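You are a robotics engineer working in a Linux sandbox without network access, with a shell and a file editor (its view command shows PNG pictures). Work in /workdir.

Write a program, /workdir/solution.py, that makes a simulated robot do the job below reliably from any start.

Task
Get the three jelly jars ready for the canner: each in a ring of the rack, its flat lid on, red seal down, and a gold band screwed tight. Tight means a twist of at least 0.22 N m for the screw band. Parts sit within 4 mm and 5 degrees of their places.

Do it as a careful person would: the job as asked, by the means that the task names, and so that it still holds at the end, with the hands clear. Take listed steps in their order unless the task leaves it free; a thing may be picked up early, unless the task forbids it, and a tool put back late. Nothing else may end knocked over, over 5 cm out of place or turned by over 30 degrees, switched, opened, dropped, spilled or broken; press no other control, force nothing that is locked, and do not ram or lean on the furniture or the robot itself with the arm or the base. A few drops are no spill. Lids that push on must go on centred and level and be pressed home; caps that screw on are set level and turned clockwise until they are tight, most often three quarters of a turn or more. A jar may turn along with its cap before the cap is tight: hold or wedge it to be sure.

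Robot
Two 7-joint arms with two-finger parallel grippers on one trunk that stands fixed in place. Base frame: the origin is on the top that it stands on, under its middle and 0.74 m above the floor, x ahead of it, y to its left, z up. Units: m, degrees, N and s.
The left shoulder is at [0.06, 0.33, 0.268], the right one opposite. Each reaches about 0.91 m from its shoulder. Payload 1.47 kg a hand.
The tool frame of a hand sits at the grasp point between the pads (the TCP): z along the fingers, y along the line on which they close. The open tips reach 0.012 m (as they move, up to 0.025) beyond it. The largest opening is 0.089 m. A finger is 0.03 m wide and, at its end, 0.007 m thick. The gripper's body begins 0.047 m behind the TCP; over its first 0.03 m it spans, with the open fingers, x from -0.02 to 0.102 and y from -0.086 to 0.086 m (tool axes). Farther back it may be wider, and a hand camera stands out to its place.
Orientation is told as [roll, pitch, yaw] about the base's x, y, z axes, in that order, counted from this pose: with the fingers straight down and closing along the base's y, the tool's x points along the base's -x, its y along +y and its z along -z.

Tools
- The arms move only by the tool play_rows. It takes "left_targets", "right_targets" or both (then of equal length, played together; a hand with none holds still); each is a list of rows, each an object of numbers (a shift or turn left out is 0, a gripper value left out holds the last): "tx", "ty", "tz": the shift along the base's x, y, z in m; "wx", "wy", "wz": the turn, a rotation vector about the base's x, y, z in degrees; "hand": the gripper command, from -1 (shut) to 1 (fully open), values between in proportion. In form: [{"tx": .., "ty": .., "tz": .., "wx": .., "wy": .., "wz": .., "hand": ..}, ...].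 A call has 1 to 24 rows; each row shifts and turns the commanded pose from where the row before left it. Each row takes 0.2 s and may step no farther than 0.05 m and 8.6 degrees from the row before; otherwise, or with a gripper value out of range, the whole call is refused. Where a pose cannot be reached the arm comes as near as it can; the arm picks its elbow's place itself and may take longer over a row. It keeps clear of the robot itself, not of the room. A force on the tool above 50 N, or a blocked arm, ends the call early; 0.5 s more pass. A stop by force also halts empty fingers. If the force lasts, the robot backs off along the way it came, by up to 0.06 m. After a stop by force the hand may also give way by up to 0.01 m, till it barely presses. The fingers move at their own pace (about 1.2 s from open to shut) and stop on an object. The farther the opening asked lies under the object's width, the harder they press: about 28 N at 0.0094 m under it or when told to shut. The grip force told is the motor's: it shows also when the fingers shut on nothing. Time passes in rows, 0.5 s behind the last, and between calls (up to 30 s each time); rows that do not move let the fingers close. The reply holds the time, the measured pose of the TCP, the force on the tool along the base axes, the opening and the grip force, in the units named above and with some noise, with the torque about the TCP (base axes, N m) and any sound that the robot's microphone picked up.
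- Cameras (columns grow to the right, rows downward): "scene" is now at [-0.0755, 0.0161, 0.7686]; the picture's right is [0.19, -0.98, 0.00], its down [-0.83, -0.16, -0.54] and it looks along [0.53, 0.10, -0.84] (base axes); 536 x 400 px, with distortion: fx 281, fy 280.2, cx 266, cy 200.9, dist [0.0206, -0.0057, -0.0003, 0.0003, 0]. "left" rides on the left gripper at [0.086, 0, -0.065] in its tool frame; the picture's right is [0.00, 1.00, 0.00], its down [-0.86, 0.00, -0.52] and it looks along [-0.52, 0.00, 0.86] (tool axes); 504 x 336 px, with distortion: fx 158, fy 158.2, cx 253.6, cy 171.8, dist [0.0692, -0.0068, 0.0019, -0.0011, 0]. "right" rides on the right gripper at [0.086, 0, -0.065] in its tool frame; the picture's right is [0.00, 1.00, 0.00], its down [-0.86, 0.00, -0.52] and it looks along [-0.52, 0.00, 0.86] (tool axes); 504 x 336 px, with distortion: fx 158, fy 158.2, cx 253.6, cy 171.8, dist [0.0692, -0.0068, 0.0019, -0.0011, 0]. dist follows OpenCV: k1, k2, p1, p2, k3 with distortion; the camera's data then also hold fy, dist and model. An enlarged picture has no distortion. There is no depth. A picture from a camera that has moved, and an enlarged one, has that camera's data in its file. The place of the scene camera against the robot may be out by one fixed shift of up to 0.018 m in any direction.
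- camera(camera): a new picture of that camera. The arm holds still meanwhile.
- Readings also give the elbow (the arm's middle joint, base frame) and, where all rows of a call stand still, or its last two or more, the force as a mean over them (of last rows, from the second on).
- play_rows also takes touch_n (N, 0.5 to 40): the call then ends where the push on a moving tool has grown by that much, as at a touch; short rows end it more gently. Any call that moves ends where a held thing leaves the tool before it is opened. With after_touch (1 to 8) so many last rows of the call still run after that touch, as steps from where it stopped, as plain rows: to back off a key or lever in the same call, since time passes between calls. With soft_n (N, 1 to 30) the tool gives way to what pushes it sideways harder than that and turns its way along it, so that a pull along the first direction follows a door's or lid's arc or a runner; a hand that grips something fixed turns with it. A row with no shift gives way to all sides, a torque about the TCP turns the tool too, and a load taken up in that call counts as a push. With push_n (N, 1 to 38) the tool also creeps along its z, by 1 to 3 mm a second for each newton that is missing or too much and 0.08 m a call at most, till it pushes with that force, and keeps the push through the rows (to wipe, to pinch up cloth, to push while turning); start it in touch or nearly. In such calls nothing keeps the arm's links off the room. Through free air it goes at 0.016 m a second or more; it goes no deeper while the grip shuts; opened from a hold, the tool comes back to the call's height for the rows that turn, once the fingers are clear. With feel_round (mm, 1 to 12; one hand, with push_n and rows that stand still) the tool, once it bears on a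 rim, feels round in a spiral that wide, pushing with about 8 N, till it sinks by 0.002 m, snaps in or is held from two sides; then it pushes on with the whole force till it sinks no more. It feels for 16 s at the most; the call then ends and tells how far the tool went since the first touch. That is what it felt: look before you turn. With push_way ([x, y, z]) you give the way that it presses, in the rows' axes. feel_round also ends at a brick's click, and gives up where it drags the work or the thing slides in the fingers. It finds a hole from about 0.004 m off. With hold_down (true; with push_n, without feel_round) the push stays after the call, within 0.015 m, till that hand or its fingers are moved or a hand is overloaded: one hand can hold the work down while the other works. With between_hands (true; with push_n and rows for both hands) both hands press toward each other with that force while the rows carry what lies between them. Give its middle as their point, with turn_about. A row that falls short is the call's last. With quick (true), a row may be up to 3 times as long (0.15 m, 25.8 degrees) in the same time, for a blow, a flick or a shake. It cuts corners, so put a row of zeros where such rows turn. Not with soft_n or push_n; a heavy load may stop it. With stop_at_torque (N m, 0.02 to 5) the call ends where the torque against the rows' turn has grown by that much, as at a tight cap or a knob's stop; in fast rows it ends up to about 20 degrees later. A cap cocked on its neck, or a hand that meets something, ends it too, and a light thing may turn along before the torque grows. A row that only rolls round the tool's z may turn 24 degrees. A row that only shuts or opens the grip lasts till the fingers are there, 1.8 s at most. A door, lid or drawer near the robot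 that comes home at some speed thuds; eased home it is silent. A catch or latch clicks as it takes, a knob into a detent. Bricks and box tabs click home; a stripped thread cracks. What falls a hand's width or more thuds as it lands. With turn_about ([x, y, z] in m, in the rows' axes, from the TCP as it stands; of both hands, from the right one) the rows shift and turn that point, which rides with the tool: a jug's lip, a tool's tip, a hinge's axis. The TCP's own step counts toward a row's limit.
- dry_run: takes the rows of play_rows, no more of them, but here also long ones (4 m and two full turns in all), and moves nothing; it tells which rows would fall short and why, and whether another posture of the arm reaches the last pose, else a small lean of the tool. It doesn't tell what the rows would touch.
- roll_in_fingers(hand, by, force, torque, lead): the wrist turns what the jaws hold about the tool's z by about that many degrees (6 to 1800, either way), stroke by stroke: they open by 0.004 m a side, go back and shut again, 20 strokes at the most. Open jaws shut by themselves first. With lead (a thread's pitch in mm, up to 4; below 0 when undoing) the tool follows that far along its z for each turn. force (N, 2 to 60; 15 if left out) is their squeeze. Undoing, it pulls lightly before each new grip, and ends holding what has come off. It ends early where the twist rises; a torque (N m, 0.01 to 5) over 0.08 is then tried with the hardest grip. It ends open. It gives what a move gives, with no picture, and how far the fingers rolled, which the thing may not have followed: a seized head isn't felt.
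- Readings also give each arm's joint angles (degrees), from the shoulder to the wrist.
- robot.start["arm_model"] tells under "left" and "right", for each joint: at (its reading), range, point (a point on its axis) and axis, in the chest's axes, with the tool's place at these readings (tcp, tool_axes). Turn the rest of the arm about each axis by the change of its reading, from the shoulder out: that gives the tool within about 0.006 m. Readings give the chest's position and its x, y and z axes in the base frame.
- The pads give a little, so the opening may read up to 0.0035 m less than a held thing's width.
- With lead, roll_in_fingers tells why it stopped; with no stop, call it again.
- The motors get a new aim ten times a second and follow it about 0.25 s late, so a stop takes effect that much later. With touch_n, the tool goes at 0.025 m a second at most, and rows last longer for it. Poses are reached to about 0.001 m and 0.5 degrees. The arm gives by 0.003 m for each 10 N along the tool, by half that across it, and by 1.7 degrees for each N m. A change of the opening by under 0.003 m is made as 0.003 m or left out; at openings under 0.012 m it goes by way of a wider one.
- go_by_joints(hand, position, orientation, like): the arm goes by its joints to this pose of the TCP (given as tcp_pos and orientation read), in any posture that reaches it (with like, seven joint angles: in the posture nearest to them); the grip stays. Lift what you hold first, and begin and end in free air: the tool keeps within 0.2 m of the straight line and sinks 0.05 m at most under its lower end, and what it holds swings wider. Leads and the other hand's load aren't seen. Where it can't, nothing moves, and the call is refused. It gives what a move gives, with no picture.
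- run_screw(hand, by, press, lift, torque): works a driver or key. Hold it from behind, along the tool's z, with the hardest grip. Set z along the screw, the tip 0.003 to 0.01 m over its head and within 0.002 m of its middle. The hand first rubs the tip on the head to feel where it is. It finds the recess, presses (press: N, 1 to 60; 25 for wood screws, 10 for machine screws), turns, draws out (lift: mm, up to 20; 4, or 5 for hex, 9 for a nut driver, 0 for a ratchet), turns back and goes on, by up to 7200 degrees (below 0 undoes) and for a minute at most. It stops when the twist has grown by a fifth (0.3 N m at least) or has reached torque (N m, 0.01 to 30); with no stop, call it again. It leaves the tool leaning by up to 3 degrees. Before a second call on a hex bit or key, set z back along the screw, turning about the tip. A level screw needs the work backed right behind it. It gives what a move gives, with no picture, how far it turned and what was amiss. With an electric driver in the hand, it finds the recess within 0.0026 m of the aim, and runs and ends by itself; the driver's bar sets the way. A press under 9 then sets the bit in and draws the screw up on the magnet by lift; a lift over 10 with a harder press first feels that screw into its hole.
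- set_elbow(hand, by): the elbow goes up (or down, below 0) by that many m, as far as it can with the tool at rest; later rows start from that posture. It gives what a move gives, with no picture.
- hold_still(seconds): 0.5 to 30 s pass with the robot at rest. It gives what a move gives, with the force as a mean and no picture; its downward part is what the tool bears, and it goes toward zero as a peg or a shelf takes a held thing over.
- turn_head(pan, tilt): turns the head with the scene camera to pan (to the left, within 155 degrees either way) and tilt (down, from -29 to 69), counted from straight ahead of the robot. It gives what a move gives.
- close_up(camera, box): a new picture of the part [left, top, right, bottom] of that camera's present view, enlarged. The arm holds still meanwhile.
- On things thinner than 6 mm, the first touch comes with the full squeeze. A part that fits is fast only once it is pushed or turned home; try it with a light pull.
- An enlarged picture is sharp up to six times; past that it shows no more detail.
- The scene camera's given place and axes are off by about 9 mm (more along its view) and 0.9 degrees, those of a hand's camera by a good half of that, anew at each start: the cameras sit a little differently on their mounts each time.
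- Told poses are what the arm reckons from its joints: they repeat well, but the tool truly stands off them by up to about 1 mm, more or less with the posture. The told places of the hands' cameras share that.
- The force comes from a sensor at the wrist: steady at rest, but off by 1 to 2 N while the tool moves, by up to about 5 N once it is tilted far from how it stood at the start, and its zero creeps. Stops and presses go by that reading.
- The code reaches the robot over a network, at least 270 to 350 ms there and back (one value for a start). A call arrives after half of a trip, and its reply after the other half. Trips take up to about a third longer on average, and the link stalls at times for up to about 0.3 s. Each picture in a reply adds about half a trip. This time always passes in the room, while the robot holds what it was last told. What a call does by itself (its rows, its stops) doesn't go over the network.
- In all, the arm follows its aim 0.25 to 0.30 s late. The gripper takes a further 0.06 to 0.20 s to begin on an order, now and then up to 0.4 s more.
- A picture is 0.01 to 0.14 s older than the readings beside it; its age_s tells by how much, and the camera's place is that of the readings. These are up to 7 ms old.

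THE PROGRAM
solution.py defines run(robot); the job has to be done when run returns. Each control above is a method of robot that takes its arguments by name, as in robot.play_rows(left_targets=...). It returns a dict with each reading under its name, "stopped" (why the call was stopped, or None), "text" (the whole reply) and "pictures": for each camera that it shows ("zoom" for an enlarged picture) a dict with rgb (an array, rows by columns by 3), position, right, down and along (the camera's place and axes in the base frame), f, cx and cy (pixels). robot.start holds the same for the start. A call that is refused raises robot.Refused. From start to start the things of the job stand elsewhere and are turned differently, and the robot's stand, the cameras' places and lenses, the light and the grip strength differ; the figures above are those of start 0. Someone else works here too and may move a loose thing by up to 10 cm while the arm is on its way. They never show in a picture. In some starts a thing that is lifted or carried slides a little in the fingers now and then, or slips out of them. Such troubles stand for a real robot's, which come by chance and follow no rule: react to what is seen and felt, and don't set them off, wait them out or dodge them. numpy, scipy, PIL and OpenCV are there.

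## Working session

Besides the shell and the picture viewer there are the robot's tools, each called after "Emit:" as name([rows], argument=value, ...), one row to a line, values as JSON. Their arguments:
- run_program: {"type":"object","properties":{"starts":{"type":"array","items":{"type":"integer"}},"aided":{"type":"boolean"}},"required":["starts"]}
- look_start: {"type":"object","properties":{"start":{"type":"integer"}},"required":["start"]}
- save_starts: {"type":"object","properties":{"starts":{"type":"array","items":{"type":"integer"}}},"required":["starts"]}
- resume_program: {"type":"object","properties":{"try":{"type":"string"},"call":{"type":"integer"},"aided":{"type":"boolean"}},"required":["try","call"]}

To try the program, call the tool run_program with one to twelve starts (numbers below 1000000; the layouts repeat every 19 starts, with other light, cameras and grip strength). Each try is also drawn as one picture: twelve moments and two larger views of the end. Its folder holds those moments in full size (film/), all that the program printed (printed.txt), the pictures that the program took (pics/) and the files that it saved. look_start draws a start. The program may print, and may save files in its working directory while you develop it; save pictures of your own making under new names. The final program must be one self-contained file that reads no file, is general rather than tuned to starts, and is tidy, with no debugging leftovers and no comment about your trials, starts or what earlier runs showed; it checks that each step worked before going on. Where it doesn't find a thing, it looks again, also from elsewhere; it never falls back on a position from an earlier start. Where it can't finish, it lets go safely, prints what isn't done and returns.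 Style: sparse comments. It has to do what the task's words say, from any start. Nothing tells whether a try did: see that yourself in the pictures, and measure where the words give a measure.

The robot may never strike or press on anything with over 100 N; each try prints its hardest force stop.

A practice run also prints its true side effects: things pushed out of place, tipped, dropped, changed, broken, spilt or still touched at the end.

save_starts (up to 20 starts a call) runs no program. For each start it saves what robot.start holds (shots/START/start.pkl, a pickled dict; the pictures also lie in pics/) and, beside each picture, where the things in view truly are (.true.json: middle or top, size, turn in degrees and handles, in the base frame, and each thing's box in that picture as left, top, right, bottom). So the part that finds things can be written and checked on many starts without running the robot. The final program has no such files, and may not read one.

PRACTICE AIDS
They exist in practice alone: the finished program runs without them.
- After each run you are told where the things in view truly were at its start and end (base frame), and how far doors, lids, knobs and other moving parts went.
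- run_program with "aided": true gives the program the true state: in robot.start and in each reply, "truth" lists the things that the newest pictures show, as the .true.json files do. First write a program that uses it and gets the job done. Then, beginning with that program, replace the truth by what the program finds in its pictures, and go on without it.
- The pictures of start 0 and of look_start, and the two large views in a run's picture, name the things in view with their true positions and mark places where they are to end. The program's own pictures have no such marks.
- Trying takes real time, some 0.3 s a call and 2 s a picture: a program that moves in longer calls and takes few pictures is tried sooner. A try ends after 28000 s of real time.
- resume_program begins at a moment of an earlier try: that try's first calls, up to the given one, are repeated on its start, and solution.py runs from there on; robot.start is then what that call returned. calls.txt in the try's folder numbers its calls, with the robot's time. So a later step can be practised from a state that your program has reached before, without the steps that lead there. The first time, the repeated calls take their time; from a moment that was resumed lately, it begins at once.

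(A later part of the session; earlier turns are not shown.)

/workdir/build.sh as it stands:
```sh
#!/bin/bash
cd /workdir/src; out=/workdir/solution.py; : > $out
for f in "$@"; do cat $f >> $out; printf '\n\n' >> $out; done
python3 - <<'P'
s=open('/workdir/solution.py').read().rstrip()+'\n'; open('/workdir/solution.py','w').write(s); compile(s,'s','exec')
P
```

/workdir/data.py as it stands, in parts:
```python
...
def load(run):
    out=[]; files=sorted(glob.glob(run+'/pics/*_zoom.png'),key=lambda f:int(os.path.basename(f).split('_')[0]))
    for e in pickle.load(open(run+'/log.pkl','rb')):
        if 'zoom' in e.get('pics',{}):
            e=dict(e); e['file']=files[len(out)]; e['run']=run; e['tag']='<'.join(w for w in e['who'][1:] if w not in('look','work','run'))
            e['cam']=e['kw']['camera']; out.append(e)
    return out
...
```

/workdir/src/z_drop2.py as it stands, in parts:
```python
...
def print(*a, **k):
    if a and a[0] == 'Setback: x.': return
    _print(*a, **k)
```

Emit:
run_program(starts=[67,68,69,70,71,72,73,74,75,76,77,78], aided=true)

```text
start 67: the program ran to its end; ended at 902 s after 447 calls; force stops 0; side effects: none; picture: runs/044_start67/film.png
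truly, at the start (base frame, m): jelly jar middle [0.341, -0.125, 0.052], turned 142.0 degrees; flat lid middle [0.485, 0.175, 0.03], turned 90.0 degrees; jelly jar middle [0.366, -0.271, 0.052], turned -99.0 degrees; flat lid middle [0.485, 0.243, 0.03], turned 90.0 degrees; jelly jar middle [0.51, -0.137, 0.052], turned -144.0 degrees; flat lid middle [0.485, 0.311, 0.03], turned 90.0 degrees; screw band middle [0.347, 0.176, 0.02], turned 30.0 degrees; screw band middle [0.441, 0.386, 0.008], turned -86.0 degrees; screw band middle [0.35, 0.323, 0.02], turned -94.0 degrees; canning rack middle [0.4, 0.025, 0.03], turned 90.0 degrees; parts board middle [0.43, 0.025, 0.014], turned 90.0 degrees; leaflet middle [0.168, 0.013, 0.133], turned 90.0 degrees
truly, at the end (base frame, m): jelly jar middle [0.425, 0.069, 0.06], turned 72.0 degrees; flat lid middle [0.425, -0.022, 0.1], turned 27.0 degrees; jelly jar middle [0.424, -0.022, 0.06], turned 114.0 degrees; flat lid middle [0.346, 0.024, 0.1], turned 94.0 degrees; jelly jar middle [0.346, 0.024, 0.06], turned 149.0 degrees; flat lid middle [0.425, 0.069, 0.1], turned -38.0 degrees; screw band middle [0.424, -0.022, 0.096], turned -82.0 degrees; screw band middle [0.425, 0.069, 0.096], turned 87.0 degrees; screw band middle [0.346, 0.024, 0.096], turned 109.0 degrees; canning rack middle [0.4, 0.024, 0.03], turned 90.0 degrees
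All three jars are in the rack with their lids on and their bands tight.

start 68: the program ran to its end; ended at 899 s after 450 calls; force stops 0; side effects: none; picture: runs/044_start68/film.png
truly, at the start (base frame, m): jelly jar middle [0.293, -0.238, 0.052], turned 103.0 degrees; flat lid middle [0.485, 0.175, 0.03], turned 90.0 degrees; jelly jar middle [0.409, -0.27, 0.052], turned -161.0 degrees; flat lid middle [0.485, 0.243, 0.03], turned 90.0 degrees; jelly jar middle [0.342, -0.126, 0.052], turned 101.0 degrees; flat lid middle [0.485, 0.311, 0.03], turned 90.0 degrees; screw band middle [0.356, 0.16, 0.02], turned 88.0 degrees; screw band middle [0.293, 0.288, 0.02], turned -68.0 degrees; screw band middle [0.405, 0.323, 0.02], turned 144.0 degrees; leaflet middle [0.17, 0.025, 0.133], turned 90.0 degrees; canning rack middle [0.4, 0.025, 0.03], turned 90.0 degrees; parts board middle [0.43, 0.025, 0.014], turned 90.0 degrees
truly, at the end (base frame, m): jelly jar middle [0.35, 0.025, 0.06], turned 37.0 degrees; flat lid middle [0.43, -0.021, 0.1], turned 30.0 degrees; jelly jar middle [0.429, -0.021, 0.06], turned -152.0 degrees; flat lid middle [0.35, 0.026, 0.1], turned 95.0 degrees; jelly jar middle [0.429, 0.069, 0.06], turned 33.0 degrees; flat lid middle [0.429, 0.069, 0.1], turned -44.0 degrees; screw band middle [0.429, -0.021, 0.096], turned 138.0 degrees; screw band middle [0.35, 0.025, 0.096], turned 132.0 degrees; screw band middle [0.429, 0.069, 0.096], turned -102.0 degrees; canning rack middle [0.402, 0.025, 0.03], turned 90.0 degrees
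All three jars are in the rack with their lids on and their bands tight.

start 69: the program ran to its end; ended at 919 s after 457 calls; force stops 0; side effects: none; picture: runs/044_start69/film.png
truly, at the start (base frame, m): jelly jar middle [0.36, -0.135, 0.052], turned 78.0 degrees; flat lid middle [0.485, 0.175, 0.03], turned 90.0 degrees; jelly jar middle [0.294, -0.248, 0.052], turned 158.0 degrees; flat lid middle [0.485, 0.243, 0.03], turned 90.0 degrees; jelly jar middle [0.527, -0.248, 0.052], turned -25.0 degrees; flat lid middle [0.485, 0.311, 0.03], turned 90.0 degrees; screw band middle [0.574, 0.033, 0.02], turned 119.0 degrees; screw band middle [0.383, 0.389, 0.008], turned -83.0 degrees; screw band middle [0.385, 0.311, 0.02], turned 90.0 degrees; canning rack middle [0.4, 0.025, 0.03], turned 90.0 degrees; parts board middle [0.43, 0.025, 0.014], turned 90.0 degrees; leaflet middle [0.162, 0.036, 0.133], turned 90.0 degrees
truly, at the end (base frame, m): jelly jar middle [0.429, 0.07, 0.06], turned 10.0 degrees; flat lid middle [0.429, -0.021, 0.1], turned 31.0 degrees; jelly jar middle [0.349, 0.026, 0.06], turned 92.0 degrees; flat lid middle [0.349, 0.026, 0.1], turned 95.0 degrees; jelly jar middle [0.429, -0.021, 0.06], turned -92.0 degrees; flat lid middle [0.429, 0.07, 0.1], turned -38.0 degrees; screw band middle [0.429, -0.021, 0.096], turned -68.0 degrees; screw band middle [0.429, 0.07, 0.096], turned 91.0 degrees; screw band middle [0.349, 0.026, 0.096], turned -12.0 degrees; canning rack middle [0.401, 0.025, 0.03], turned 90.0 degrees
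Setback: a jar is no longer where it was seen.
All three jars are in the rack with their lids on and their bands tight.

start 70: the program ran to its end; ended at 921 s after 464 calls; force stops 0; side effects: none; picture: runs/044_start70/film.png
truly, at the start (base frame, m): jelly jar middle [0.348, -0.285, 0.052], turned -39.0 degrees; flat lid middle [0.485, 0.175, 0.03], turned 90.0 degrees; jelly jar middle [0.449, -0.12, 0.052], turned -144.0 degrees; flat lid middle [0.485, 0.243, 0.03], turned 90.0 degrees; jelly jar middle [0.498, -0.23, 0.052], turned 131.0 degrees; flat lid middle [0.485, 0.311, 0.03], turned 90.0 degrees; screw band middle [0.573, 0.32, 0.02], turned 164.0 degrees; screw band middle [0.4, 0.264, 0.02], turned -45.0 degrees; screw band middle [0.295, 0.286, 0.02], turned -108.0 degrees; canning rack middle [0.4, 0.025, 0.03], turned 90.0 degrees; parts board middle [0.43, 0.025, 0.014], turned 90.0 degrees; leaflet middle [0.17, 0.025, 0.133], turned 90.0 degrees
truly, at the end (base frame, m): jelly jar middle [0.427, -0.02, 0.06], turned 175.0 degrees; flat lid middle [0.428, -0.02, 0.1], turned 37.0 degrees; jelly jar middle [0.427, 0.07, 0.06], turned 147.0 degrees; flat lid middle [0.348, 0.025, 0.1], turned 118.0 degrees; jelly jar middle [0.348, 0.026, 0.06], turned 116.0 degrees; flat lid middle [0.428, 0.071, 0.1], turned 25.0 degrees; screw band middle [0.427, 0.07, 0.096], turned -85.0 degrees; screw band middle [0.427, -0.02, 0.096], turned 131.0 degrees; screw band middle [0.348, 0.026, 0.096], turned 90.0 degrees; canning rack middle [0.4, 0.025, 0.03], turned 90.0 degrees
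Setback: the right arm was stopped: stopped in row 12 (right hand): the held thing left the tool; the commanded pose is now the measured one.
All three jars are in the rack with their lids on and their bands tight.

start 71: the program ran to its end; ended at 959 s after 461 calls; force stops 0; side effects: none; picture: runs/044_start71/film.png
truly, at the start (base frame, m): jelly jar middle [0.319, -0.144, 0.052], turned 95.0 degrees; flat lid middle [0.485, 0.175, 0.03], turned 90.0 degrees; jelly jar middle [0.369, -0.283, 0.052], turned -2.0 degrees; flat lid middle [0.485, 0.243, 0.03], turned 90.0 degrees; jelly jar middle [0.533, -0.227, 0.052], turned -170.0 degrees; flat lid middle [0.485, 0.311, 0.03], turned 90.0 degrees; screw band middle [0.55, 0.058, 0.02], turned 58.0 degrees; screw band middle [0.293, 0.304, 0.02], turned -60.0 degrees; screw band middle [0.364, 0.401, 0.008], turned -143.0 degrees; canning rack middle [0.4, 0.025, 0.03], turned 90.0 degrees; leaflet middle [0.162, -0.02, 0.133], turned 89.0 degrees; parts board middle [0.43, 0.025, 0.014], turned 90.0 degrees
truly, at the end (base frame, m): jelly jar middle [0.427, 0.069, 0.06], turned 27.0 degrees; flat lid middle [0.425, -0.022, 0.1], turned 32.0 degrees; jelly jar middle [0.347, 0.023, 0.06], turned -67.0 degrees; flat lid middle [0.346, 0.024, 0.1], turned 95.0 degrees; jelly jar middle [0.425, -0.022, 0.06], turned 42.0 degrees; flat lid middle [0.427, 0.069, 0.1], turned -43.0 degrees; screw band middle [0.425, -0.022, 0.096], turned -138.0 degrees; screw band middle [0.347, 0.023, 0.096], turned 145.0 degrees; screw band middle [0.427, 0.069, 0.096], turned 24.0 degrees; canning rack middle [0.4, 0.024, 0.03], turned 90.0 degrees
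Setback: a jar is no longer where it was seen.
All three jars are in the rack with their lids on and their bands tight.

start 72: the program ran to its end; ended at 866 s after 448 calls; force stops 0; side effects: none; picture: runs/044_start72/film.png
truly, at the start (base frame, m): jelly jar middle [0.335, -0.265, 0.052], turned -70.0 degrees; flat lid middle [0.485, 0.175, 0.03], turned 90.0 degrees; jelly jar middle [0.494, -0.261, 0.052], turned 153.0 degrees; flat lid middle [0.485, 0.243, 0.03], turned 90.0 degrees; jelly jar middle [0.384, -0.158, 0.052], turned -24.0 degrees; flat lid middle [0.485, 0.311, 0.03], turned 90.0 degrees; screw band middle [0.411, 0.182, 0.02], turned 12.0 degrees; screw band middle [0.296, 0.29, 0.02], turned 7.0 degrees; screw band middle [0.378, 0.399, 0.008], turned -84.0 degrees; canning rack middle [0.4, 0.025, 0.03], turned 90.0 degrees; parts board middle [0.43, 0.025, 0.014], turned 90.0 degrees; leaflet middle [0.17, 0.025, 0.133], turned 90.0 degrees
truly, at the end (base frame, m): jelly jar middle [0.348, 0.027, 0.06], turned -135.0 degrees; flat lid middle [0.427, -0.021, 0.1], turned 7.0 degrees; jelly jar middle [0.428, -0.021, 0.06], turned 2.0 degrees; flat lid middle [0.348, 0.027, 0.1], turned 97.0 degrees; jelly jar middle [0.429, 0.072, 0.06], turned -85.0 degrees; flat lid middle [0.429, 0.071, 0.1], turned -32.0 degrees; screw band middle [0.428, -0.021, 0.096], turned -179.0 degrees; screw band middle [0.348, 0.027, 0.096], turned -148.0 degrees; screw band middle [0.429, 0.072, 0.096], turned 90.0 degrees; canning rack middle [0.401, 0.026, 0.03], turned 90.0 degrees
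All three jars are in the rack with their lids on and their bands tight.

start 73: the program ran to its end; ended at 940 s after 473 calls; force stops 0; side effects: none; picture: runs/044_start73/film.png
truly, at the start (base frame, m): jelly jar middle [0.432, -0.249, 0.052], turned -25.0 degrees; flat lid middle [0.485, 0.175, 0.03], turned 90.0 degrees; jelly jar middle [0.284, -0.267, 0.052], turned 148.0 degrees; flat lid middle [0.485, 0.243, 0.03], turned 90.0 degrees; jelly jar middle [0.476, -0.137, 0.052], turned -157.0 degrees; flat lid middle [0.485, 0.311, 0.03], turned 90.0 degrees; screw band middle [0.579, 0.095, 0.02], turned -125.0 degrees; screw band middle [0.342, 0.301, 0.02], turned 63.0 degrees; screw band middle [0.451, 0.407, 0.008], turned -35.0 degrees; canning rack middle [0.4, 0.025, 0.03], turned 90.0 degrees; parts board middle [0.43, 0.025, 0.014], turned 90.0 degrees; leaflet middle [0.165, 0.014, 0.133], turned 90.0 degrees
truly, at the end (base frame, m): jelly jar middle [0.348, 0.023, 0.06], turned -91.0 degrees; flat lid middle [0.426, -0.023, 0.1], turned 33.0 degrees; jelly jar middle [0.425, -0.023, 0.06], turned 20.0 degrees; flat lid middle [0.347, 0.023, 0.1], turned 94.0 degrees; jelly jar middle [0.426, 0.069, 0.06], turned 129.0 degrees; flat lid middle [0.426, 0.069, 0.1], turned -43.0 degrees; screw band middle [0.425, -0.023, 0.096], turned 54.0 degrees; screw band middle [0.348, 0.023, 0.096], turned -72.0 degrees; screw band middle [0.426, 0.069, 0.096], turned 123.0 degrees; canning rack middle [0.4, 0.024, 0.03], turned 90.0 degrees
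Setback: the right arm was stopped: stopped in row 6 (right hand): the held thing left the tool; the commanded pose is now the measured one.
All three jars are in the rack with their lids on and their bands tight.

start 74: the program ran to its end; ended at 887 s after 461 calls; force stops 0; side effects: none; picture: runs/044_start74/film.png
truly, at the start (base frame, m): jelly jar middle [0.402, -0.165, 0.052], turned 166.0 degrees; flat lid middle [0.485, 0.175, 0.03], turned 90.0 degrees; jelly jar middle [0.355, -0.261, 0.052], turned 137.0 degrees; flat lid middle [0.485, 0.243, 0.03], turned 90.0 degrees; jelly jar middle [0.515, -0.191, 0.052], turned -62.0 degrees; flat lid middle [0.485, 0.311, 0.03], turned 90.0 degrees; screw band middle [0.549, 0.064, 0.02], turned 44.0 degrees; screw band middle [0.397, 0.271, 0.02], turned 57.0 degrees; screw band middle [0.386, 0.367, 0.016], turned -149.0 degrees; canning rack middle [0.4, 0.025, 0.03], turned 90.0 degrees; parts board middle [0.43, 0.025, 0.014], turned 90.0 degrees; leaflet middle [0.164, 0.033, 0.133], turned 91.0 degrees
truly, at the end (base frame, m): jelly jar middle [0.43, 0.071, 0.06], turned 99.0 degrees; flat lid middle [0.43, -0.021, 0.1], turned 32.0 degrees; jelly jar middle [0.43, -0.021, 0.06], turned -11.0 degrees; flat lid middle [0.35, 0.025, 0.1], turned 93.0 degrees; jelly jar middle [0.35, 0.025, 0.06], turned -129.0 degrees; flat lid middle [0.43, 0.071, 0.1], turned -32.0 degrees; screw band middle [0.43, -0.021, 0.096], turned -160.0 degrees; screw band middle [0.35, 0.025, 0.096], turned -69.0 degrees; screw band middle [0.43, 0.071, 0.096], turned 133.0 degrees; canning rack middle [0.402, 0.025, 0.03], turned 90.0 degrees
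All three jars are in the rack with their lids on and their bands tight.

start 75: the program ran to its end; ended at 892 s after 455 calls; force stops 0; side effects: none; picture: runs/044_start75/film.png
truly, at the start (base frame, m): jelly jar middle [0.36, -0.135, 0.052], turned 78.0 degrees; flat lid middle [0.485, 0.175, 0.03], turned 90.0 degrees; jelly jar middle [0.337, -0.243, 0.052], turned -60.0 degrees; flat lid middle [0.485, 0.243, 0.03], turned 90.0 degrees; jelly jar middle [0.496, -0.232, 0.052], turned 2.0 degrees; flat lid middle [0.485, 0.311, 0.03], turned 90.0 degrees; screw band middle [0.556, 0.184, 0.02], turned 5.0 degrees; screw band middle [0.504, 0.393, 0.008], turned -59.0 degrees; screw band middle [0.286, 0.288, 0.02], turned 87.0 degrees; canning rack middle [0.4, 0.025, 0.03], turned 90.0 degrees; parts board middle [0.43, 0.025, 0.014], turned 90.0 degrees; leaflet middle [0.17, 0.025, 0.133], turned 90.0 degrees
truly, at the end (base frame, m): jelly jar middle [0.431, 0.07, 0.06], turned 9.0 degrees; flat lid middle [0.43, -0.021, 0.1], turned -86.0 degrees; jelly jar middle [0.351, 0.025, 0.06], turned -129.0 degrees; flat lid middle [0.35, 0.025, 0.1], turned 95.0 degrees; jelly jar middle [0.43, -0.021, 0.06], turned 12.0 degrees; flat lid middle [0.431, 0.07, 0.1], turned -13.0 degrees; screw band middle [0.43, -0.021, 0.096], turned 176.0 degrees; screw band middle [0.431, 0.07, 0.096], turned 114.0 degrees; screw band middle [0.351, 0.025, 0.096], turned -77.0 degrees; canning rack middle [0.403, 0.024, 0.03], turned 90.0 degrees
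All three jars are in the rack with their lids on and their bands tight.

start 76: the program ran to its end; ended at 897 s after 447 calls; force stops 0; side effects: none; picture: runs/044_start76/film.png
truly, at the start (base frame, m): jelly jar middle [0.537, -0.018, 0.052], turned -171.0 degrees; flat lid middle [0.485, 0.175, 0.03], turned 90.0 degrees; jelly jar middle [0.343, -0.17, 0.052], turned -164.0 degrees; flat lid middle [0.485, 0.243, 0.03], turned 90.0 degrees; jelly jar middle [0.497, -0.231, 0.052], turned 101.0 degrees; flat lid middle [0.485, 0.311, 0.03], turned 90.0 degrees; screw band middle [0.549, 0.097, 0.02], turned -7.0 degrees; screw band middle [0.385, 0.243, 0.02], turned 90.0 degrees; screw band middle [0.319, 0.348, 0.02], turned -133.0 degrees; leaflet middle [0.16, 0.028, 0.133], turned 90.0 degrees; canning rack middle [0.4, 0.025, 0.03], turned 90.0 degrees; parts board middle [0.43, 0.025, 0.014], turned 90.0 degrees
truly, at the end (base frame, m): jelly jar middle [0.429, 0.069, 0.06], turned 122.0 degrees; flat lid middle [0.427, -0.022, 0.1], turned 26.0 degrees; jelly jar middle [0.35, 0.024, 0.06], turned 127.0 degrees; flat lid middle [0.35, 0.024, 0.1], turned 91.0 degrees; jelly jar middle [0.427, -0.023, 0.06], turned -48.0 degrees; flat lid middle [0.429, 0.068, 0.1], turned -37.0 degrees; screw band middle [0.427, -0.023, 0.096], turned 159.0 degrees; screw band middle [0.35, 0.024, 0.096], turned -48.0 degrees; screw band middle [0.429, 0.069, 0.096], turned 146.0 degrees; canning rack middle [0.401, 0.024, 0.03], turned 90.0 degrees
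All three jars are in the rack with their lids on and their bands tight.

start 77: the program ran to its end; ended at 978 s after 480 calls; force stops 0; side effects: none; picture: runs/044_start77/film.png
truly, at the start (base frame, m): jelly jar middle [0.381, -0.118, 0.052], turned -10.0 degrees; flat lid middle [0.485, 0.175, 0.03], turned 90.0 degrees; jelly jar middle [0.318, -0.257, 0.052], turned 169.0 degrees; flat lid middle [0.485, 0.243, 0.03], turned 90.0 degrees; jelly jar middle [0.5, -0.2, 0.052], turned -78.0 degrees; flat lid middle [0.485, 0.311, 0.03], turned 90.0 degrees; screw band middle [0.57, 0.056, 0.02], turned -176.0 degrees; screw band middle [0.353, 0.233, 0.02], turned -73.0 degrees; screw band middle [0.475, 0.392, 0.008], turned 106.0 degrees; canning rack middle [0.4, 0.025, 0.03], turned 90.0 degrees; parts board middle [0.43, 0.025, 0.014], turned 90.0 degrees; leaflet middle [0.17, 0.025, 0.133], turned 90.0 degrees
truly, at the end (base frame, m): jelly jar middle [0.427, 0.069, 0.06], turned -78.0 degrees; flat lid middle [0.428, -0.023, 0.1], turned -24.0 degrees; jelly jar middle [0.428, -0.023, 0.06], turned 19.0 degrees; flat lid middle [0.348, 0.023, 0.1], turned 94.0 degrees; jelly jar middle [0.348, 0.023, 0.06], turned -152.0 degrees; flat lid middle [0.427, 0.069, 0.1], turned -43.0 degrees; screw band middle [0.428, -0.023, 0.096], turned -4.0 degrees; screw band middle [0.348, 0.023, 0.096], turned 148.0 degrees; screw band middle [0.427, 0.069, 0.096], turned -80.0 degrees; canning rack middle [0.401, 0.024, 0.03], turned 90.0 degrees
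Setback: the left arm was stopped: stopped in row 19 (left hand): the held thing left the tool; the commanded pose is now the measured one.
All three jars are in the rack with their lids on and their bands tight.

start 78: the program ran to its end; ended at 950 s after 467 calls; force stops 0; side effects: none; picture: runs/044_start78/film.png
truly, at the start (base frame, m): jelly jar middle [0.398, -0.183, 0.052], turned 170.0 degrees; flat lid middle [0.485, 0.175, 0.03], turned 90.0 degrees; jelly jar middle [0.511, -0.129, 0.052], turned 91.0 degrees; flat lid middle [0.485, 0.243, 0.03], turned 90.0 degrees; jelly jar middle [0.453, -0.294, 0.052], turned -129.0 degrees; flat lid middle [0.485, 0.311, 0.03], turned 90.0 degrees; screw band middle [0.542, 0.025, 0.02], turned 166.0 degrees; screw band middle [0.405, 0.279, 0.02], turned -145.0 degrees; screw band middle [0.405, 0.377, 0.014], turned 46.0 degrees; canning rack middle [0.4, 0.025, 0.03], turned 90.0 degrees; leaflet middle [0.163, 0.037, 0.133], turned 91.0 degrees; parts board middle [0.43, 0.025, 0.014], turned 90.0 degrees
truly, at the end (base frame, m): jelly jar middle [0.349, 0.026, 0.06], turned 98.0 degrees; flat lid middle [0.428, -0.02, 0.1], turned 38.0 degrees; jelly jar middle [0.428, 0.07, 0.06], turned 20.0 degrees; flat lid middle [0.349, 0.026, 0.1], turned 87.0 degrees; jelly jar middle [0.428, -0.02, 0.06], turned 86.0 degrees; flat lid middle [0.428, 0.07, 0.1], turned 19.0 degrees; screw band middle [0.428, -0.02, 0.096], turned -26.0 degrees; screw band middle [0.349, 0.026, 0.096], turned 158.0 degrees; screw band middle [0.428, 0.07, 0.096], turned 119.0 degrees; canning rack middle [0.401, 0.025, 0.03], turned 90.0 degrees
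Setback: the right arm was stopped: stopped in row 7 (right hand): the held thing left the tool; the commanded pose is now the measured one.
All three jars are in the rack with their lids on and their bands tight.
```

```bash
cd /workdir; python3 - <<'P'
import pickle,glob,numpy as np
peaks=[];rel=[];side=[]
for r in sorted(glob.glob('runs/04[24]_start*')):
    L=pickle.load(open(r+'/log.pkl','rb')); seq=[]; out=[]
    for i,e in enumerate(L):
        if e['who'][:2]==['move','tighten']: seq.append(i)
        elif seq and e['who'][:2]==['grip','tighten']:
            a,b=L[seq[0]-2],L[seq[-1]]
            h=max(('left','right'),key=lambda h:b['state'][h+'_tcp_pos'][2])
            p=np.array(b['state'][h+'_tcp_pos'])
            def near(e,n): return min((t for t in e['truth'] if t['name']==n),key=lambda t:np.hypot(*(np.array(t['centre'])-p)[:2]))
            ax=np.array(near(b,'screw band')['centre'])
            def tw(e): s=e['state']; return s[h+'_wrist_torque'][2]+np.cross(np.array(s[h+'_tcp_pos'])-ax,s[h+'_force'])[2]
            pk=max(tw(L[k]) for k in seq)-tw(a)
            def d(e): return near(e,'screw band')['yaw']-near(e,'jelly jar')['yaw']
            last=L[i+1]['who'][1]!='reach'
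            if last: out.append(round(float(pk),2)); peaks.append(pk); rel.append((d(L[seq[-1]])-d(L[seq[max(0,len(seq)-3)]])+180)%360-180)
            seq=[]
    print(r[-2:],out,end='; ')
print('\n',len(peaks),min(peaks),max(peaks),'rel turn in the last two steps',np.unique(rel,return_counts=True))
P
```

```text
50 [0.44, 0.36, 0.5]; 51 [0.44, 0.43, 0.34]; 52 [0.38, 0.42, 0.38]; 53 [0.38, 0.43, 0.34]; 54 [0.37, 0.34]; 55 [0.36, 0.37, 0.46]; 56 [0.36, 0.43, 0.33]; 57 [0.43, 0.49, 0.37]; 58 [0.38, 0.39, 0.37]; 59 [0.33, 0.39, 0.38]; 60 [0.34, 0.44, 0.4]; 61 [0.34, 0.36, 0.38]; 67 [0.45, 0.37, 0.53]; 68 [0.43, 0.34, 0.39]; 69 [0.39, 0.43, 0.34]; 70 [0.42, 0.41, 0.43]; 71 [0.46, 0.39, 0.35]; 72 [0.4, 0.38, 0.42]; 73 [0.41, 0.45, 0.39]; 74 [0.41, 0.39, 0.47]; 75 [0.42, 0.33, 0.34]; 76 [0.41, 0.33, 0.33]; 77 [0.36, 0.36, 0.42]; 78 [0.33, 0.41, 0.35]; 
 71 0.33043 0.52524 rel turn in the last two steps (array([-3., -2., -1.,  0.,  1.]), array([11, 18, 32,  9,  1]))
```

```bash
cd /workdir; ./build.sh a_core.py b_parts.py b_rack.py b_toppled.py d_job.py; cp solution.py final_candidate.py; grep -n -i "truth\|pickle\|open(\|debug\|trial\|SPY" solution.py; grep -n "print(" solution.py; wc solution.py; md5sum solution.py
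```

```text
1328:                print(f'Setback: {trouble}.')
1349:        print(f'Not done: {undone}.')
1351:        print('All three jars are in the rack with their lids on and their bands tight.')
 1351  7614 66025 solution.py
5f02be1d66c27708618900e86f2f43eb  solution.py
```

Emit:
run_program(starts=[79,80,81,82,83,84,85,86,87,88,89,90])

```text
start 79: the program ran to its end; ended at 945 s after 481 calls; force stops 0; side effects: none; picture: runs/045_start79/film.png
truly, at the start (base frame, m): jelly jar middle [0.36, -0.135, 0.052], turned 78.0 degrees; flat lid middle [0.485, 0.175, 0.03], turned 90.0 degrees; jelly jar middle [0.291, -0.252, 0.052], turned 115.0 degrees; flat lid middle [0.485, 0.243, 0.03], turned 90.0 degrees; jelly jar middle [0.455, -0.231, 0.052], turned -51.0 degrees; flat lid middle [0.485, 0.311, 0.03], turned 90.0 degrees; screw band middle [0.585, 0.038, 0.018], turned 111.0 degrees; screw band middle [0.385, 0.243, 0.02], turned 90.0 degrees; screw band middle [0.396, 0.373, 0.015], turned 27.0 degrees; leaflet middle [0.159, 0.039, 0.133], turned 89.0 degrees; canning rack middle [0.4, 0.025, 0.03], turned 90.0 degrees; parts board middle [0.43, 0.025, 0.014], turned 90.0 degrees
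truly, at the end (base frame, m): jelly jar middle [0.429, 0.072, 0.06], turned 10.0 degrees; flat lid middle [0.429, -0.02, 0.1], turned 32.0 degrees; jelly jar middle [0.429, -0.021, 0.06], turned -29.0 degrees; flat lid middle [0.349, 0.026, 0.1], turned 91.0 degrees; jelly jar middle [0.349, 0.026, 0.06], turned -121.0 degrees; flat lid middle [0.428, 0.072, 0.1], turned -38.0 degrees; screw band middle [0.429, -0.021, 0.096], turned -94.0 degrees; screw band middle [0.349, 0.026, 0.096], turned -154.0 degrees; screw band middle [0.429, 0.072, 0.096], turned -84.0 degrees; canning rack middle [0.401, 0.025, 0.03], turned 90.0 degrees
Setback: a band is no longer where it was seen.
All three jars are in the rack with their lids on and their bands tight.

start 80: the program ran to its end; ended at 943 s after 456 calls; force stops 0; side effects: none; picture: runs/045_start80/film.png
truly, at the start (base frame, m): jelly jar middle [0.47, -0.255, 0.052], turned 9.0 degrees; flat lid middle [0.485, 0.175, 0.03], turned 90.0 degrees; jelly jar middle [0.38, -0.111, 0.052], turned -5.0 degrees; flat lid middle [0.485, 0.243, 0.03], turned 90.0 degrees; jelly jar middle [0.532, -0.121, 0.052], turned -108.0 degrees; flat lid middle [0.485, 0.311, 0.03], turned 90.0 degrees; screw band middle [0.569, 0.039, 0.02], turned -77.0 degrees; screw band middle [0.341, 0.267, 0.02], turned 46.0 degrees; screw band middle [0.342, 0.383, 0.014], turned 35.0 degrees; canning rack middle [0.4, 0.025, 0.03], turned 90.0 degrees; parts board middle [0.43, 0.025, 0.014], turned 90.0 degrees; leaflet middle [0.162, 0.034, 0.133], turned 90.0 degrees
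truly, at the end (base frame, m): jelly jar middle [0.429, -0.021, 0.06], turned -139.0 degrees; flat lid middle [0.428, -0.021, 0.1], turned 33.0 degrees; jelly jar middle [0.429, 0.071, 0.06], turned -73.0 degrees; flat lid middle [0.35, 0.026, 0.1], turned 96.0 degrees; jelly jar middle [0.349, 0.026, 0.06], turned -177.0 degrees; flat lid middle [0.429, 0.071, 0.1], turned -33.0 degrees; screw band middle [0.429, -0.021, 0.096], turned 97.0 degrees; screw band middle [0.349, 0.026, 0.096], turned -90.0 degrees; screw band middle [0.429, 0.071, 0.096], turned -47.0 degrees; canning rack middle [0.401, 0.025, 0.03], turned 90.0 degrees
All three jars are in the rack with their lids on and their bands tight.

start 81: the program ran to its end; ended at 904 s after 468 calls; force stops 0; side effects: none; picture: runs/045_start81/film.png
truly, at the start (base frame, m): jelly jar middle [0.353, -0.124, 0.052], turned -65.0 degrees; flat lid middle [0.485, 0.175, 0.03], turned 90.0 degrees; jelly jar middle [0.312, -0.262, 0.052], turned 141.0 degrees; flat lid middle [0.485, 0.243, 0.03], turned 90.0 degrees; jelly jar middle [0.45, -0.218, 0.052], turned -169.0 degrees; flat lid middle [0.485, 0.311, 0.03], turned 90.0 degrees; screw band middle [0.585, 0.115, 0.018], turned 45.0 degrees; screw band middle [0.296, 0.296, 0.02], turned -75.0 degrees; screw band middle [0.396, 0.349, 0.02], turned -129.0 degrees; canning rack middle [0.4, 0.025, 0.03], turned 90.0 degrees; parts board middle [0.43, 0.025, 0.014], turned 90.0 degrees; leaflet middle [0.167, 0.019, 0.133], turned 91.0 degrees
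truly, at the end (base frame, m): jelly jar middle [0.426, 0.069, 0.06], turned -134.0 degrees; flat lid middle [0.426, -0.022, 0.1], turned 32.0 degrees; jelly jar middle [0.426, -0.022, 0.06], turned 154.0 degrees; flat lid middle [0.348, 0.024, 0.1], turned 99.0 degrees; jelly jar middle [0.348, 0.025, 0.06], turned 124.0 degrees; flat lid middle [0.427, 0.069, 0.1], turned -33.0 degrees; screw band middle [0.426, -0.022, 0.096], turned -171.0 degrees; screw band middle [0.348, 0.025, 0.096], turned 119.0 degrees; screw band middle [0.426, 0.069, 0.096], turned 148.0 degrees; canning rack middle [0.401, 0.024, 0.03], turned 90.0 degrees
All three jars are in the rack with their lids on and their bands tight.

start 82: the program ran to its end; ended at 991 s after 484 calls; force stops 0; side effects: none; picture: runs/045_start82/film.png
truly, at the start (base frame, m): jelly jar middle [0.36, -0.135, 0.052], turned 78.0 degrees; flat lid middle [0.485, 0.175, 0.03], turned 90.0 degrees; jelly jar middle [0.368, -0.259, 0.052], turned 130.0 degrees; flat lid middle [0.485, 0.243, 0.03], turned 90.0 degrees; jelly jar middle [0.485, -0.167, 0.052], turned -136.0 degrees; flat lid middle [0.485, 0.311, 0.03], turned 90.0 degrees; screw band middle [0.385, 0.175, 0.02], turned 90.0 degrees; screw band middle [0.385, 0.243, 0.02], turned 90.0 degrees; screw band middle [0.526, 0.4, 0.008], turned -47.0 degrees; canning rack middle [0.4, 0.025, 0.03], turned 90.0 degrees; leaflet middle [0.158, 0.006, 0.133], turned 91.0 degrees; parts board middle [0.43, 0.025, 0.014], turned 90.0 degrees
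truly, at the end (base frame, m): jelly jar middle [0.429, 0.072, 0.06], turned 10.0 degrees; flat lid middle [0.429, -0.019, 0.1], turned 30.0 degrees; jelly jar middle [0.428, -0.019, 0.06], turned -20.0 degrees; flat lid middle [0.349, 0.027, 0.1], turned 93.0 degrees; jelly jar middle [0.349, 0.027, 0.06], turned -151.0 degrees; flat lid middle [0.429, 0.073, 0.1], turned -22.0 degrees; screw band middle [0.428, -0.019, 0.096], turned 155.0 degrees; screw band middle [0.349, 0.027, 0.096], turned -46.0 degrees; screw band middle [0.429, 0.072, 0.096], turned 142.0 degrees; canning rack middle [0.401, 0.026, 0.03], turned 90.0 degrees
Setback: the right arm was stopped: stopped in row 10 (right hand): the held thing left the tool; the commanded pose is now the measured one.
Setback: the top of a jar cannot be made out.
Setback: a band is no longer where it was seen.
All three jars are in the rack with their lids on and their bands tight.

start 83: the program ran to its end; ended at 920 s after 450 calls; force stops 0; side effects: none; picture: runs/045_start83/film.png
truly, at the start (base frame, m): jelly jar middle [0.335, -0.133, 0.052], turned 151.0 degrees; flat lid middle [0.485, 0.175, 0.03], turned 90.0 degrees; jelly jar middle [0.393, -0.228, 0.052], turned -178.0 degrees; flat lid middle [0.485, 0.243, 0.03], turned 90.0 degrees; jelly jar middle [0.491, -0.155, 0.052], turned -108.0 degrees; flat lid middle [0.485, 0.311, 0.03], turned 90.0 degrees; screw band middle [0.577, 0.096, 0.02], turned -21.0 degrees; screw band middle [0.306, 0.302, 0.02], turned -157.0 degrees; screw band middle [0.486, 0.409, 0.008], turned -18.0 degrees; canning rack middle [0.4, 0.025, 0.03], turned 90.0 degrees; parts board middle [0.43, 0.025, 0.014], turned 90.0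 degrees; leaflet middle [0.17, 0.025, 0.133], turned 90.0 degrees
truly, at the end (base frame, m): jelly jar middle [0.428, 0.069, 0.06], turned 83.0 degrees; flat lid middle [0.427, -0.023, 0.1], turned 33.0 degrees; jelly jar middle [0.427, -0.023, 0.06], turned -166.0 degrees; flat lid middle [0.348, 0.023, 0.1], turned 96.0 degrees; jelly jar middle [0.348, 0.023, 0.06], turned -179.0 degrees; flat lid middle [0.428, 0.068, 0.1], turned -38.0 degrees; screw band middle [0.427, -0.023, 0.096], turned 154.0 degrees; screw band middle [0.348, 0.023, 0.096], turned 43.0 degrees; screw band middle [0.428, 0.069, 0.096], turned 145.0 degrees; canning rack middle [0.402, 0.024, 0.03], turned 90.0 degrees
All three jars are in the rack with their lids on and their bands tight.

start 84: the program ran to its end; ended at 928 s after 454 calls; force stops 0; side effects: none; picture: runs/045_start84/film.png
truly, at the start (base frame, m): jelly jar middle [0.533, -0.08, 0.052], turned 92.0 degrees; flat lid middle [0.485, 0.175, 0.03], turned 90.0 degrees; jelly jar middle [0.392, -0.274, 0.052], turned 145.0 degrees; flat lid middle [0.485, 0.243, 0.03], turned 90.0 degrees; jelly jar middle [0.432, -0.118, 0.052], turned -5.0 degrees; flat lid middle [0.485, 0.311, 0.03], turned 90.0 degrees; screw band middle [0.385, 0.175, 0.02], turned 90.0 degrees; screw band middle [0.382, 0.406, 0.008], turned -137.0 degrees; screw band middle [0.303, 0.319, 0.02], turned -3.0 degrees; leaflet middle [0.162, 0.028, 0.133], turned 90.0 degrees; canning rack middle [0.4, 0.025, 0.03], turned 90.0 degrees; parts board middle [0.43, 0.025, 0.014], turned 90.0 degrees
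truly, at the end (base frame, m): jelly jar middle [0.348, 0.028, 0.06], turned 50.0 degrees; flat lid middle [0.428, -0.019, 0.1], turned 46.0 degrees; jelly jar middle [0.428, -0.019, 0.06], turned 170.0 degrees; flat lid middle [0.348, 0.028, 0.1], turned 114.0 degrees; jelly jar middle [0.428, 0.072, 0.06], turned -73.0 degrees; flat lid middle [0.428, 0.072, 0.1], turned -34.0 degrees; screw band middle [0.428, -0.019, 0.096], turned 154.0 degrees; screw band middle [0.428, 0.072, 0.096], turned 21.0 degrees; screw band middle [0.348, 0.028, 0.096], turned -162.0 degrees; canning rack middle [0.401, 0.026, 0.03], turned 90.0 degrees
Setback: a jar is no longer where it was seen.
All three jars are in the rack with their lids on and their bands tight.

start 85: the program ran to its end; ended at 954 s after 469 calls; force stops 0; side effects: none; picture: runs/045_start85/film.png
truly, at the start (base frame, m): jelly jar middle [0.301, -0.282, 0.052], turned 166.0 degrees; flat lid middle [0.485, 0.175, 0.03], turned 90.0 degrees; jelly jar middle [0.409, -0.284, 0.052], turned 76.0 degrees; flat lid middle [0.485, 0.243, 0.03], turned 90.0 degrees; jelly jar middle [0.514, -0.172, 0.052], turned -19.0 degrees; flat lid middle [0.485, 0.311, 0.03], turned 90.0 degrees; screw band middle [0.587, -0.073, 0.018], turned 109.0 degrees; screw band middle [0.363, 0.216, 0.02], turned -74.0 degrees; screw band middle [0.456, 0.397, 0.008], turned -90.0 degrees; canning rack middle [0.4, 0.025, 0.03], turned 90.0 degrees; leaflet middle [0.163, 0.007, 0.133], turned 92.0 degrees; parts board middle [0.43, 0.025, 0.014], turned 90.0 degrees
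truly, at the end (base frame, m): jelly jar middle [0.348, 0.026, 0.06], turned 95.0 degrees; flat lid middle [0.427, -0.02, 0.1], turned 32.0 degrees; jelly jar middle [0.427, -0.019, 0.06], turned 88.0 degrees; flat lid middle [0.348, 0.026, 0.1], turned 92.0 degrees; jelly jar middle [0.426, 0.071, 0.06], turned -86.0 degrees; flat lid middle [0.426, 0.071, 0.1], turned -43.0 degrees; screw band middle [0.427, -0.019, 0.096], turned -76.0 degrees; screw band middle [0.348, 0.026, 0.096], turned 147.0 degrees; screw band middle [0.426, 0.071, 0.096], turned 77.0 degrees; canning rack middle [0.401, 0.025, 0.03], turned 90.0 degrees
All three jars are in the rack with their lids on and their bands tight.

start 86: the program ran to its end; ended at 1012 s after 498 calls; force stops 0; side effects: none; picture: runs/045_start86/film.png
truly, at the start (base frame, m): jelly jar middle [0.341, -0.125, 0.052], turned 142.0 degrees; flat lid middle [0.485, 0.175, 0.03], turned 90.0 degrees; jelly jar middle [0.366, -0.271, 0.052], turned -99.0 degrees; flat lid middle [0.485, 0.243, 0.03], turned 90.0 degrees; jelly jar middle [0.51, -0.137, 0.052], turned -144.0 degrees; flat lid middle [0.485, 0.311, 0.03], turned 90.0 degrees; screw band middle [0.347, 0.176, 0.02], turned 30.0 degrees; screw band middle [0.441, 0.386, 0.008], turned -86.0 degrees; screw band middle [0.35, 0.323, 0.02], turned -94.0 degrees; canning rack middle [0.4, 0.025, 0.03], turned 90.0 degrees; parts board middle [0.43, 0.025, 0.014], turned 90.0 degrees; leaflet middle [0.168, 0.013, 0.133], turned 90.0 degrees
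truly, at the end (base frame, m): jelly jar middle [0.425, 0.069, 0.06], turned 72.0 degrees; flat lid middle [0.424, -0.023, 0.1], turned 33.0 degrees; jelly jar middle [0.424, -0.022, 0.06], turned 180.0 degrees; flat lid middle [0.345, 0.025, 0.1], turned 88.0 degrees; jelly jar middle [0.345, 0.024, 0.06], turned 145.0 degrees; flat lid middle [0.426, 0.069, 0.1], turned -35.0 degrees; screw band middle [0.424, -0.022, 0.096], turned -81.0 degrees; screw band middle [0.425, 0.069, 0.096], turned 95.0 degrees; screw band middle [0.345, 0.024, 0.096], turned 112.0 degrees; canning rack middle [0.399, 0.024, 0.03], turned 89.0 degrees
Setback: a jar is no longer where it was seen.
Setback: the top of a jar cannot be made out.
Setback: the top of a jar cannot be made out.
All three jars are in the rack with their lids on and their bands tight.

start 87: the program ran to its end; ended at 926 s after 441 calls; force stops 0; side effects: none; picture: runs/045_start87/film.png
truly, at the start (base frame, m): jelly jar middle [0.293, -0.238, 0.052], turned 103.0 degrees; flat lid middle [0.485, 0.175, 0.03], turned 90.0 degrees; jelly jar middle [0.409, -0.27, 0.052], turned -161.0 degrees; flat lid middle [0.485, 0.243, 0.03], turned 90.0 degrees; jelly jar middle [0.342, -0.126, 0.052], turned 101.0 degrees; flat lid middle [0.485, 0.311, 0.03], turned 90.0 degrees; screw band middle [0.356, 0.16, 0.02], turned 88.0 degrees; screw band middle [0.293, 0.288, 0.02], turned -68.0 degrees; screw band middle [0.405, 0.323, 0.02], turned 144.0 degrees; canning rack middle [0.4, 0.025, 0.03], turned 90.0 degrees; parts board middle [0.43, 0.025, 0.014], turned 90.0 degrees; leaflet middle [0.17, 0.025, 0.133], turned 90.0 degrees
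truly, at the end (base frame, m): jelly jar middle [0.349, 0.027, 0.06], turned 34.0 degrees; flat lid middle [0.429, -0.02, 0.1], turned 34.0 degrees; jelly jar middle [0.429, -0.019, 0.06], turned -146.0 degrees; flat lid middle [0.349, 0.027, 0.1], turned 95.0 degrees; jelly jar middle [0.429, 0.073, 0.06], turned 33.0 degrees; flat lid middle [0.429, 0.073, 0.1], turned -43.0 degrees; screw band middle [0.429, -0.019, 0.096], turned 143.0 degrees; screw band middle [0.349, 0.027, 0.096], turned 126.0 degrees; screw band middle [0.429, 0.073, 0.096], turned 61.0 degrees; canning rack middle [0.401, 0.026, 0.03], turned 90.0 degrees
All three jars are in the rack with their lids on and their bands tight.

start 88: the program ran to its end; ended at 954 s after 471 calls; force stops 0; side effects: none; picture: runs/045_start88/film.png
truly, at the start (base frame, m): jelly jar middle [0.36, -0.135, 0.052], turned 78.0 degrees; flat lid middle [0.485, 0.175, 0.03], turned 90.0 degrees; jelly jar middle [0.294, -0.248, 0.052], turned 158.0 degrees; flat lid middle [0.485, 0.243, 0.03], turned 90.0 degrees; jelly jar middle [0.527, -0.248, 0.052], turned -25.0 degrees; flat lid middle [0.485, 0.311, 0.03], turned 90.0 degrees; screw band middle [0.574, 0.033, 0.02], turned 119.0 degrees; screw band middle [0.383, 0.389, 0.008], turned -83.0 degrees; screw band middle [0.385, 0.311, 0.02], turned 90.0 degrees; leaflet middle [0.162, 0.036, 0.133], turned 90.0 degrees; canning rack middle [0.4, 0.025, 0.03], turned 90.0 degrees; parts board middle [0.43, 0.025, 0.014], turned 90.0 degrees
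truly, at the end (base frame, m): jelly jar middle [0.427, 0.068, 0.06], turned 10.0 degrees; flat lid middle [0.427, -0.023, 0.1], turned 29.0 degrees; jelly jar middle [0.349, 0.023, 0.06], turned 103.0 degrees; flat lid middle [0.349, 0.024, 0.1], turned 110.0 degrees; jelly jar middle [0.427, -0.024, 0.06], turned -177.0 degrees; flat lid middle [0.428, 0.068, 0.1], turned -38.0 degrees; screw band middle [0.427, -0.024, 0.096], turned -65.0 degrees; screw band middle [0.427, 0.068, 0.096], turned 171.0 degrees; screw band middle [0.349, 0.023, 0.096], turned -15.0 degrees; canning rack middle [0.401, 0.024, 0.03], turned 90.0 degrees
Setback: a band is no longer where it was seen.
All three jars are in the rack with their lids on and their bands tight.

start 89: the program ran to its end; ended at 869 s after 444 calls; force stops 0; side effects: none; picture: runs/045_start89/film.png
truly, at the start (base frame, m): jelly jar middle [0.348, -0.285, 0.052], turned -39.0 degrees; flat lid middle [0.485, 0.175, 0.03], turned 90.0 degrees; jelly jar middle [0.449, -0.12, 0.052], turned -144.0 degrees; flat lid middle [0.485, 0.243, 0.03], turned 90.0 degrees; jelly jar middle [0.498, -0.23, 0.052], turned 131.0 degrees; flat lid middle [0.485, 0.311, 0.03], turned 90.0 degrees; screw band middle [0.573, 0.32, 0.02], turned 164.0 degrees; screw band middle [0.4, 0.264, 0.02], turned -45.0 degrees; screw band middle [0.295, 0.286, 0.02], turned -108.0 degrees; leaflet middle [0.17, 0.025, 0.133], turned 90.0 degrees; canning rack middle [0.4, 0.025, 0.03], turned 90.0 degrees; parts board middle [0.43, 0.025, 0.014], turned 90.0 degrees
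truly, at the end (base frame, m): jelly jar middle [0.427, -0.023, 0.06], turned -26.0 degrees; flat lid middle [0.427, -0.022, 0.1], turned 33.0 degrees; jelly jar middle [0.426, 0.07, 0.06], turned 148.0 degrees; flat lid middle [0.347, 0.024, 0.1], turned 119.0 degrees; jelly jar middle [0.347, 0.024, 0.06], turned 65.0 degrees; flat lid middle [0.426, 0.069, 0.1], turned 21.0 degrees; screw band middle [0.426, 0.07, 0.096], turned 80.0 degrees; screw band middle [0.427, -0.023, 0.096], turned 130.0 degrees; screw band middle [0.347, 0.024, 0.096], turned 90.0 degrees; canning rack middle [0.401, 0.025, 0.03], turned 90.0 degrees
All three jars are in the rack with their lids on and their bands tight.

start 90: the program ran to its end; ended at 893 s after 447 calls; force stops 0; side effects: none; picture: runs/045_start90/film.png
truly, at the start (base frame, m): jelly jar middle [0.319, -0.144, 0.052], turned 95.0 degrees; flat lid middle [0.485, 0.175, 0.03], turned 90.0 degrees; jelly jar middle [0.369, -0.283, 0.052], turned -2.0 degrees; flat lid middle [0.485, 0.243, 0.03], turned 90.0 degrees; jelly jar middle [0.533, -0.227, 0.052], turned -170.0 degrees; flat lid middle [0.485, 0.311, 0.03], turned 90.0 degrees; screw band middle [0.55, 0.058, 0.02], turned 58.0 degrees; screw band middle [0.293, 0.304, 0.02], turned -60.0 degrees; screw band middle [0.364, 0.401, 0.008], turned -143.0 degrees; canning rack middle [0.4, 0.025, 0.03], turned 90.0 degrees; parts board middle [0.43, 0.025, 0.014], turned 90.0 degrees; leaflet middle [0.162, -0.02, 0.133], turned 89.0 degrees
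truly, at the end (base frame, m): jelly jar middle [0.427, 0.07, 0.06], turned 24.0 degrees; flat lid middle [0.425, -0.021, 0.1], turned 33.0 degrees; jelly jar middle [0.346, 0.024, 0.06], turned -70.0 degrees; flat lid middle [0.345, 0.025, 0.1], turned 93.0 degrees; jelly jar middle [0.425, -0.022, 0.06], turned -158.0 degrees; flat lid middle [0.427, 0.07, 0.1], turned -45.0 degrees; screw band middle [0.425, -0.022, 0.096], turned -139.0 degrees; screw band middle [0.346, 0.024, 0.096], turned 139.0 degrees; screw band middle [0.427, 0.07, 0.096], turned 23.0 degrees; canning rack middle [0.4, 0.025, 0.03], turned 90.0 degrees
All three jars are in the rack with their lids on and their bands tight.
```

View /workdir/runs/045_start82/film.png

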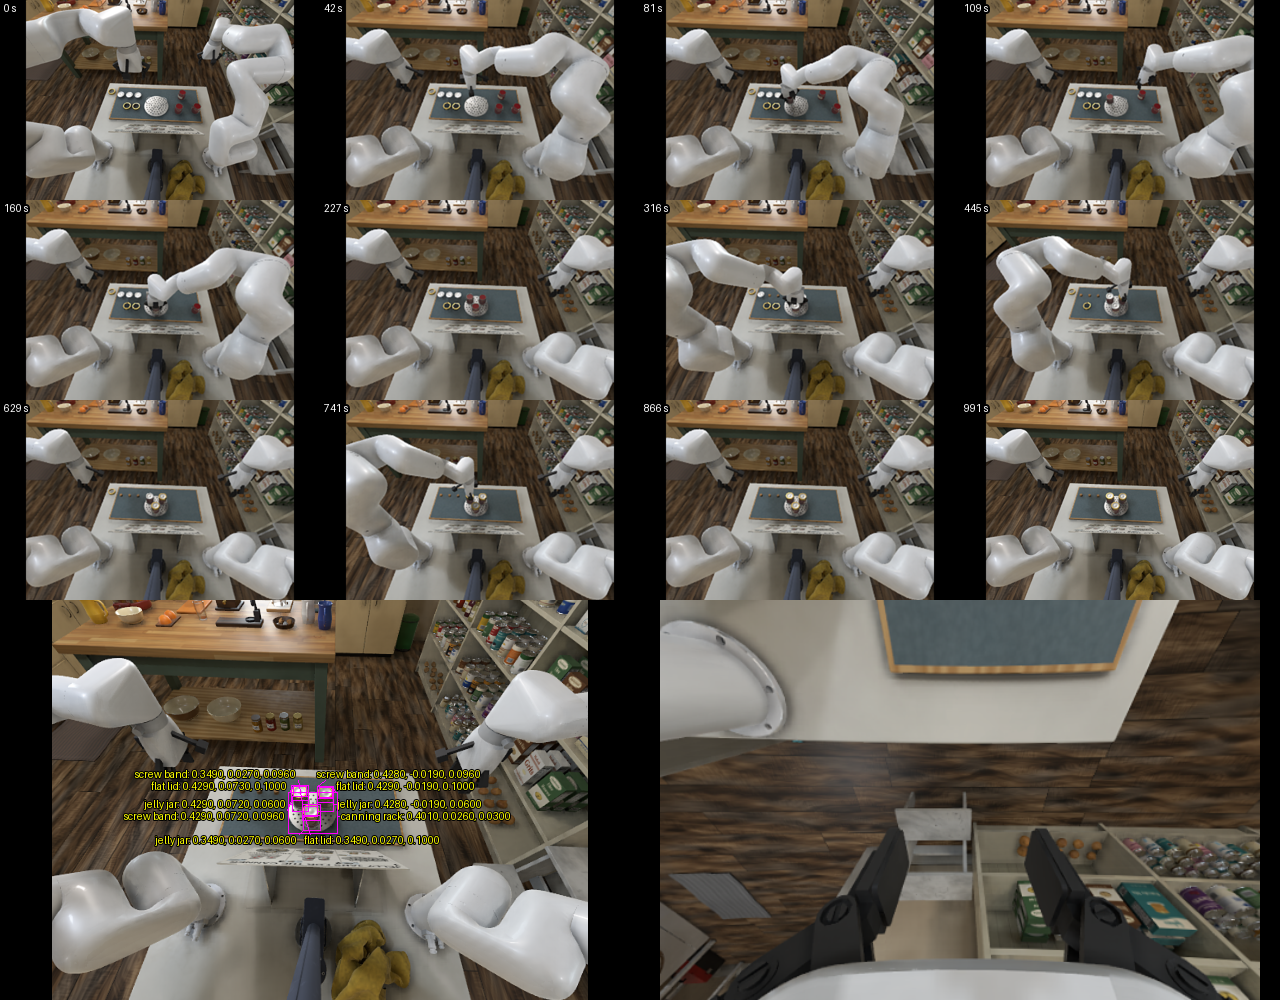

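```bash
cd /workdir; python3 - <<'P'
import glob,cv2,numpy as np
ims=[]
for r in sorted(glob.glob('runs/045_start*')):
    f=sorted(glob.glob(r+'/pics/*.png'), key=lambda p:int(p.split('/')[-1].split('_')[0]))
    im=cv2.resize(cv2.imread(f[-2]),(378,252)); cv2.putText(im,r[-2:],(5,20),0,0.7,(0,255,0),2); ims.append(im)
cv2.imwrite('pics/final_tops.png',np.vstack([np.hstack(ims[i:i+4]) for i in range(0,12,4)]))
P
head -3 runs/045_start86/calls.txt | cut -c1-200; ls runs/045_start86/pics | wc -l
```

```text
1 2.4 s go_by_joints
2 5.0 s go_by_joints
3 5.3 s close_up
296
```

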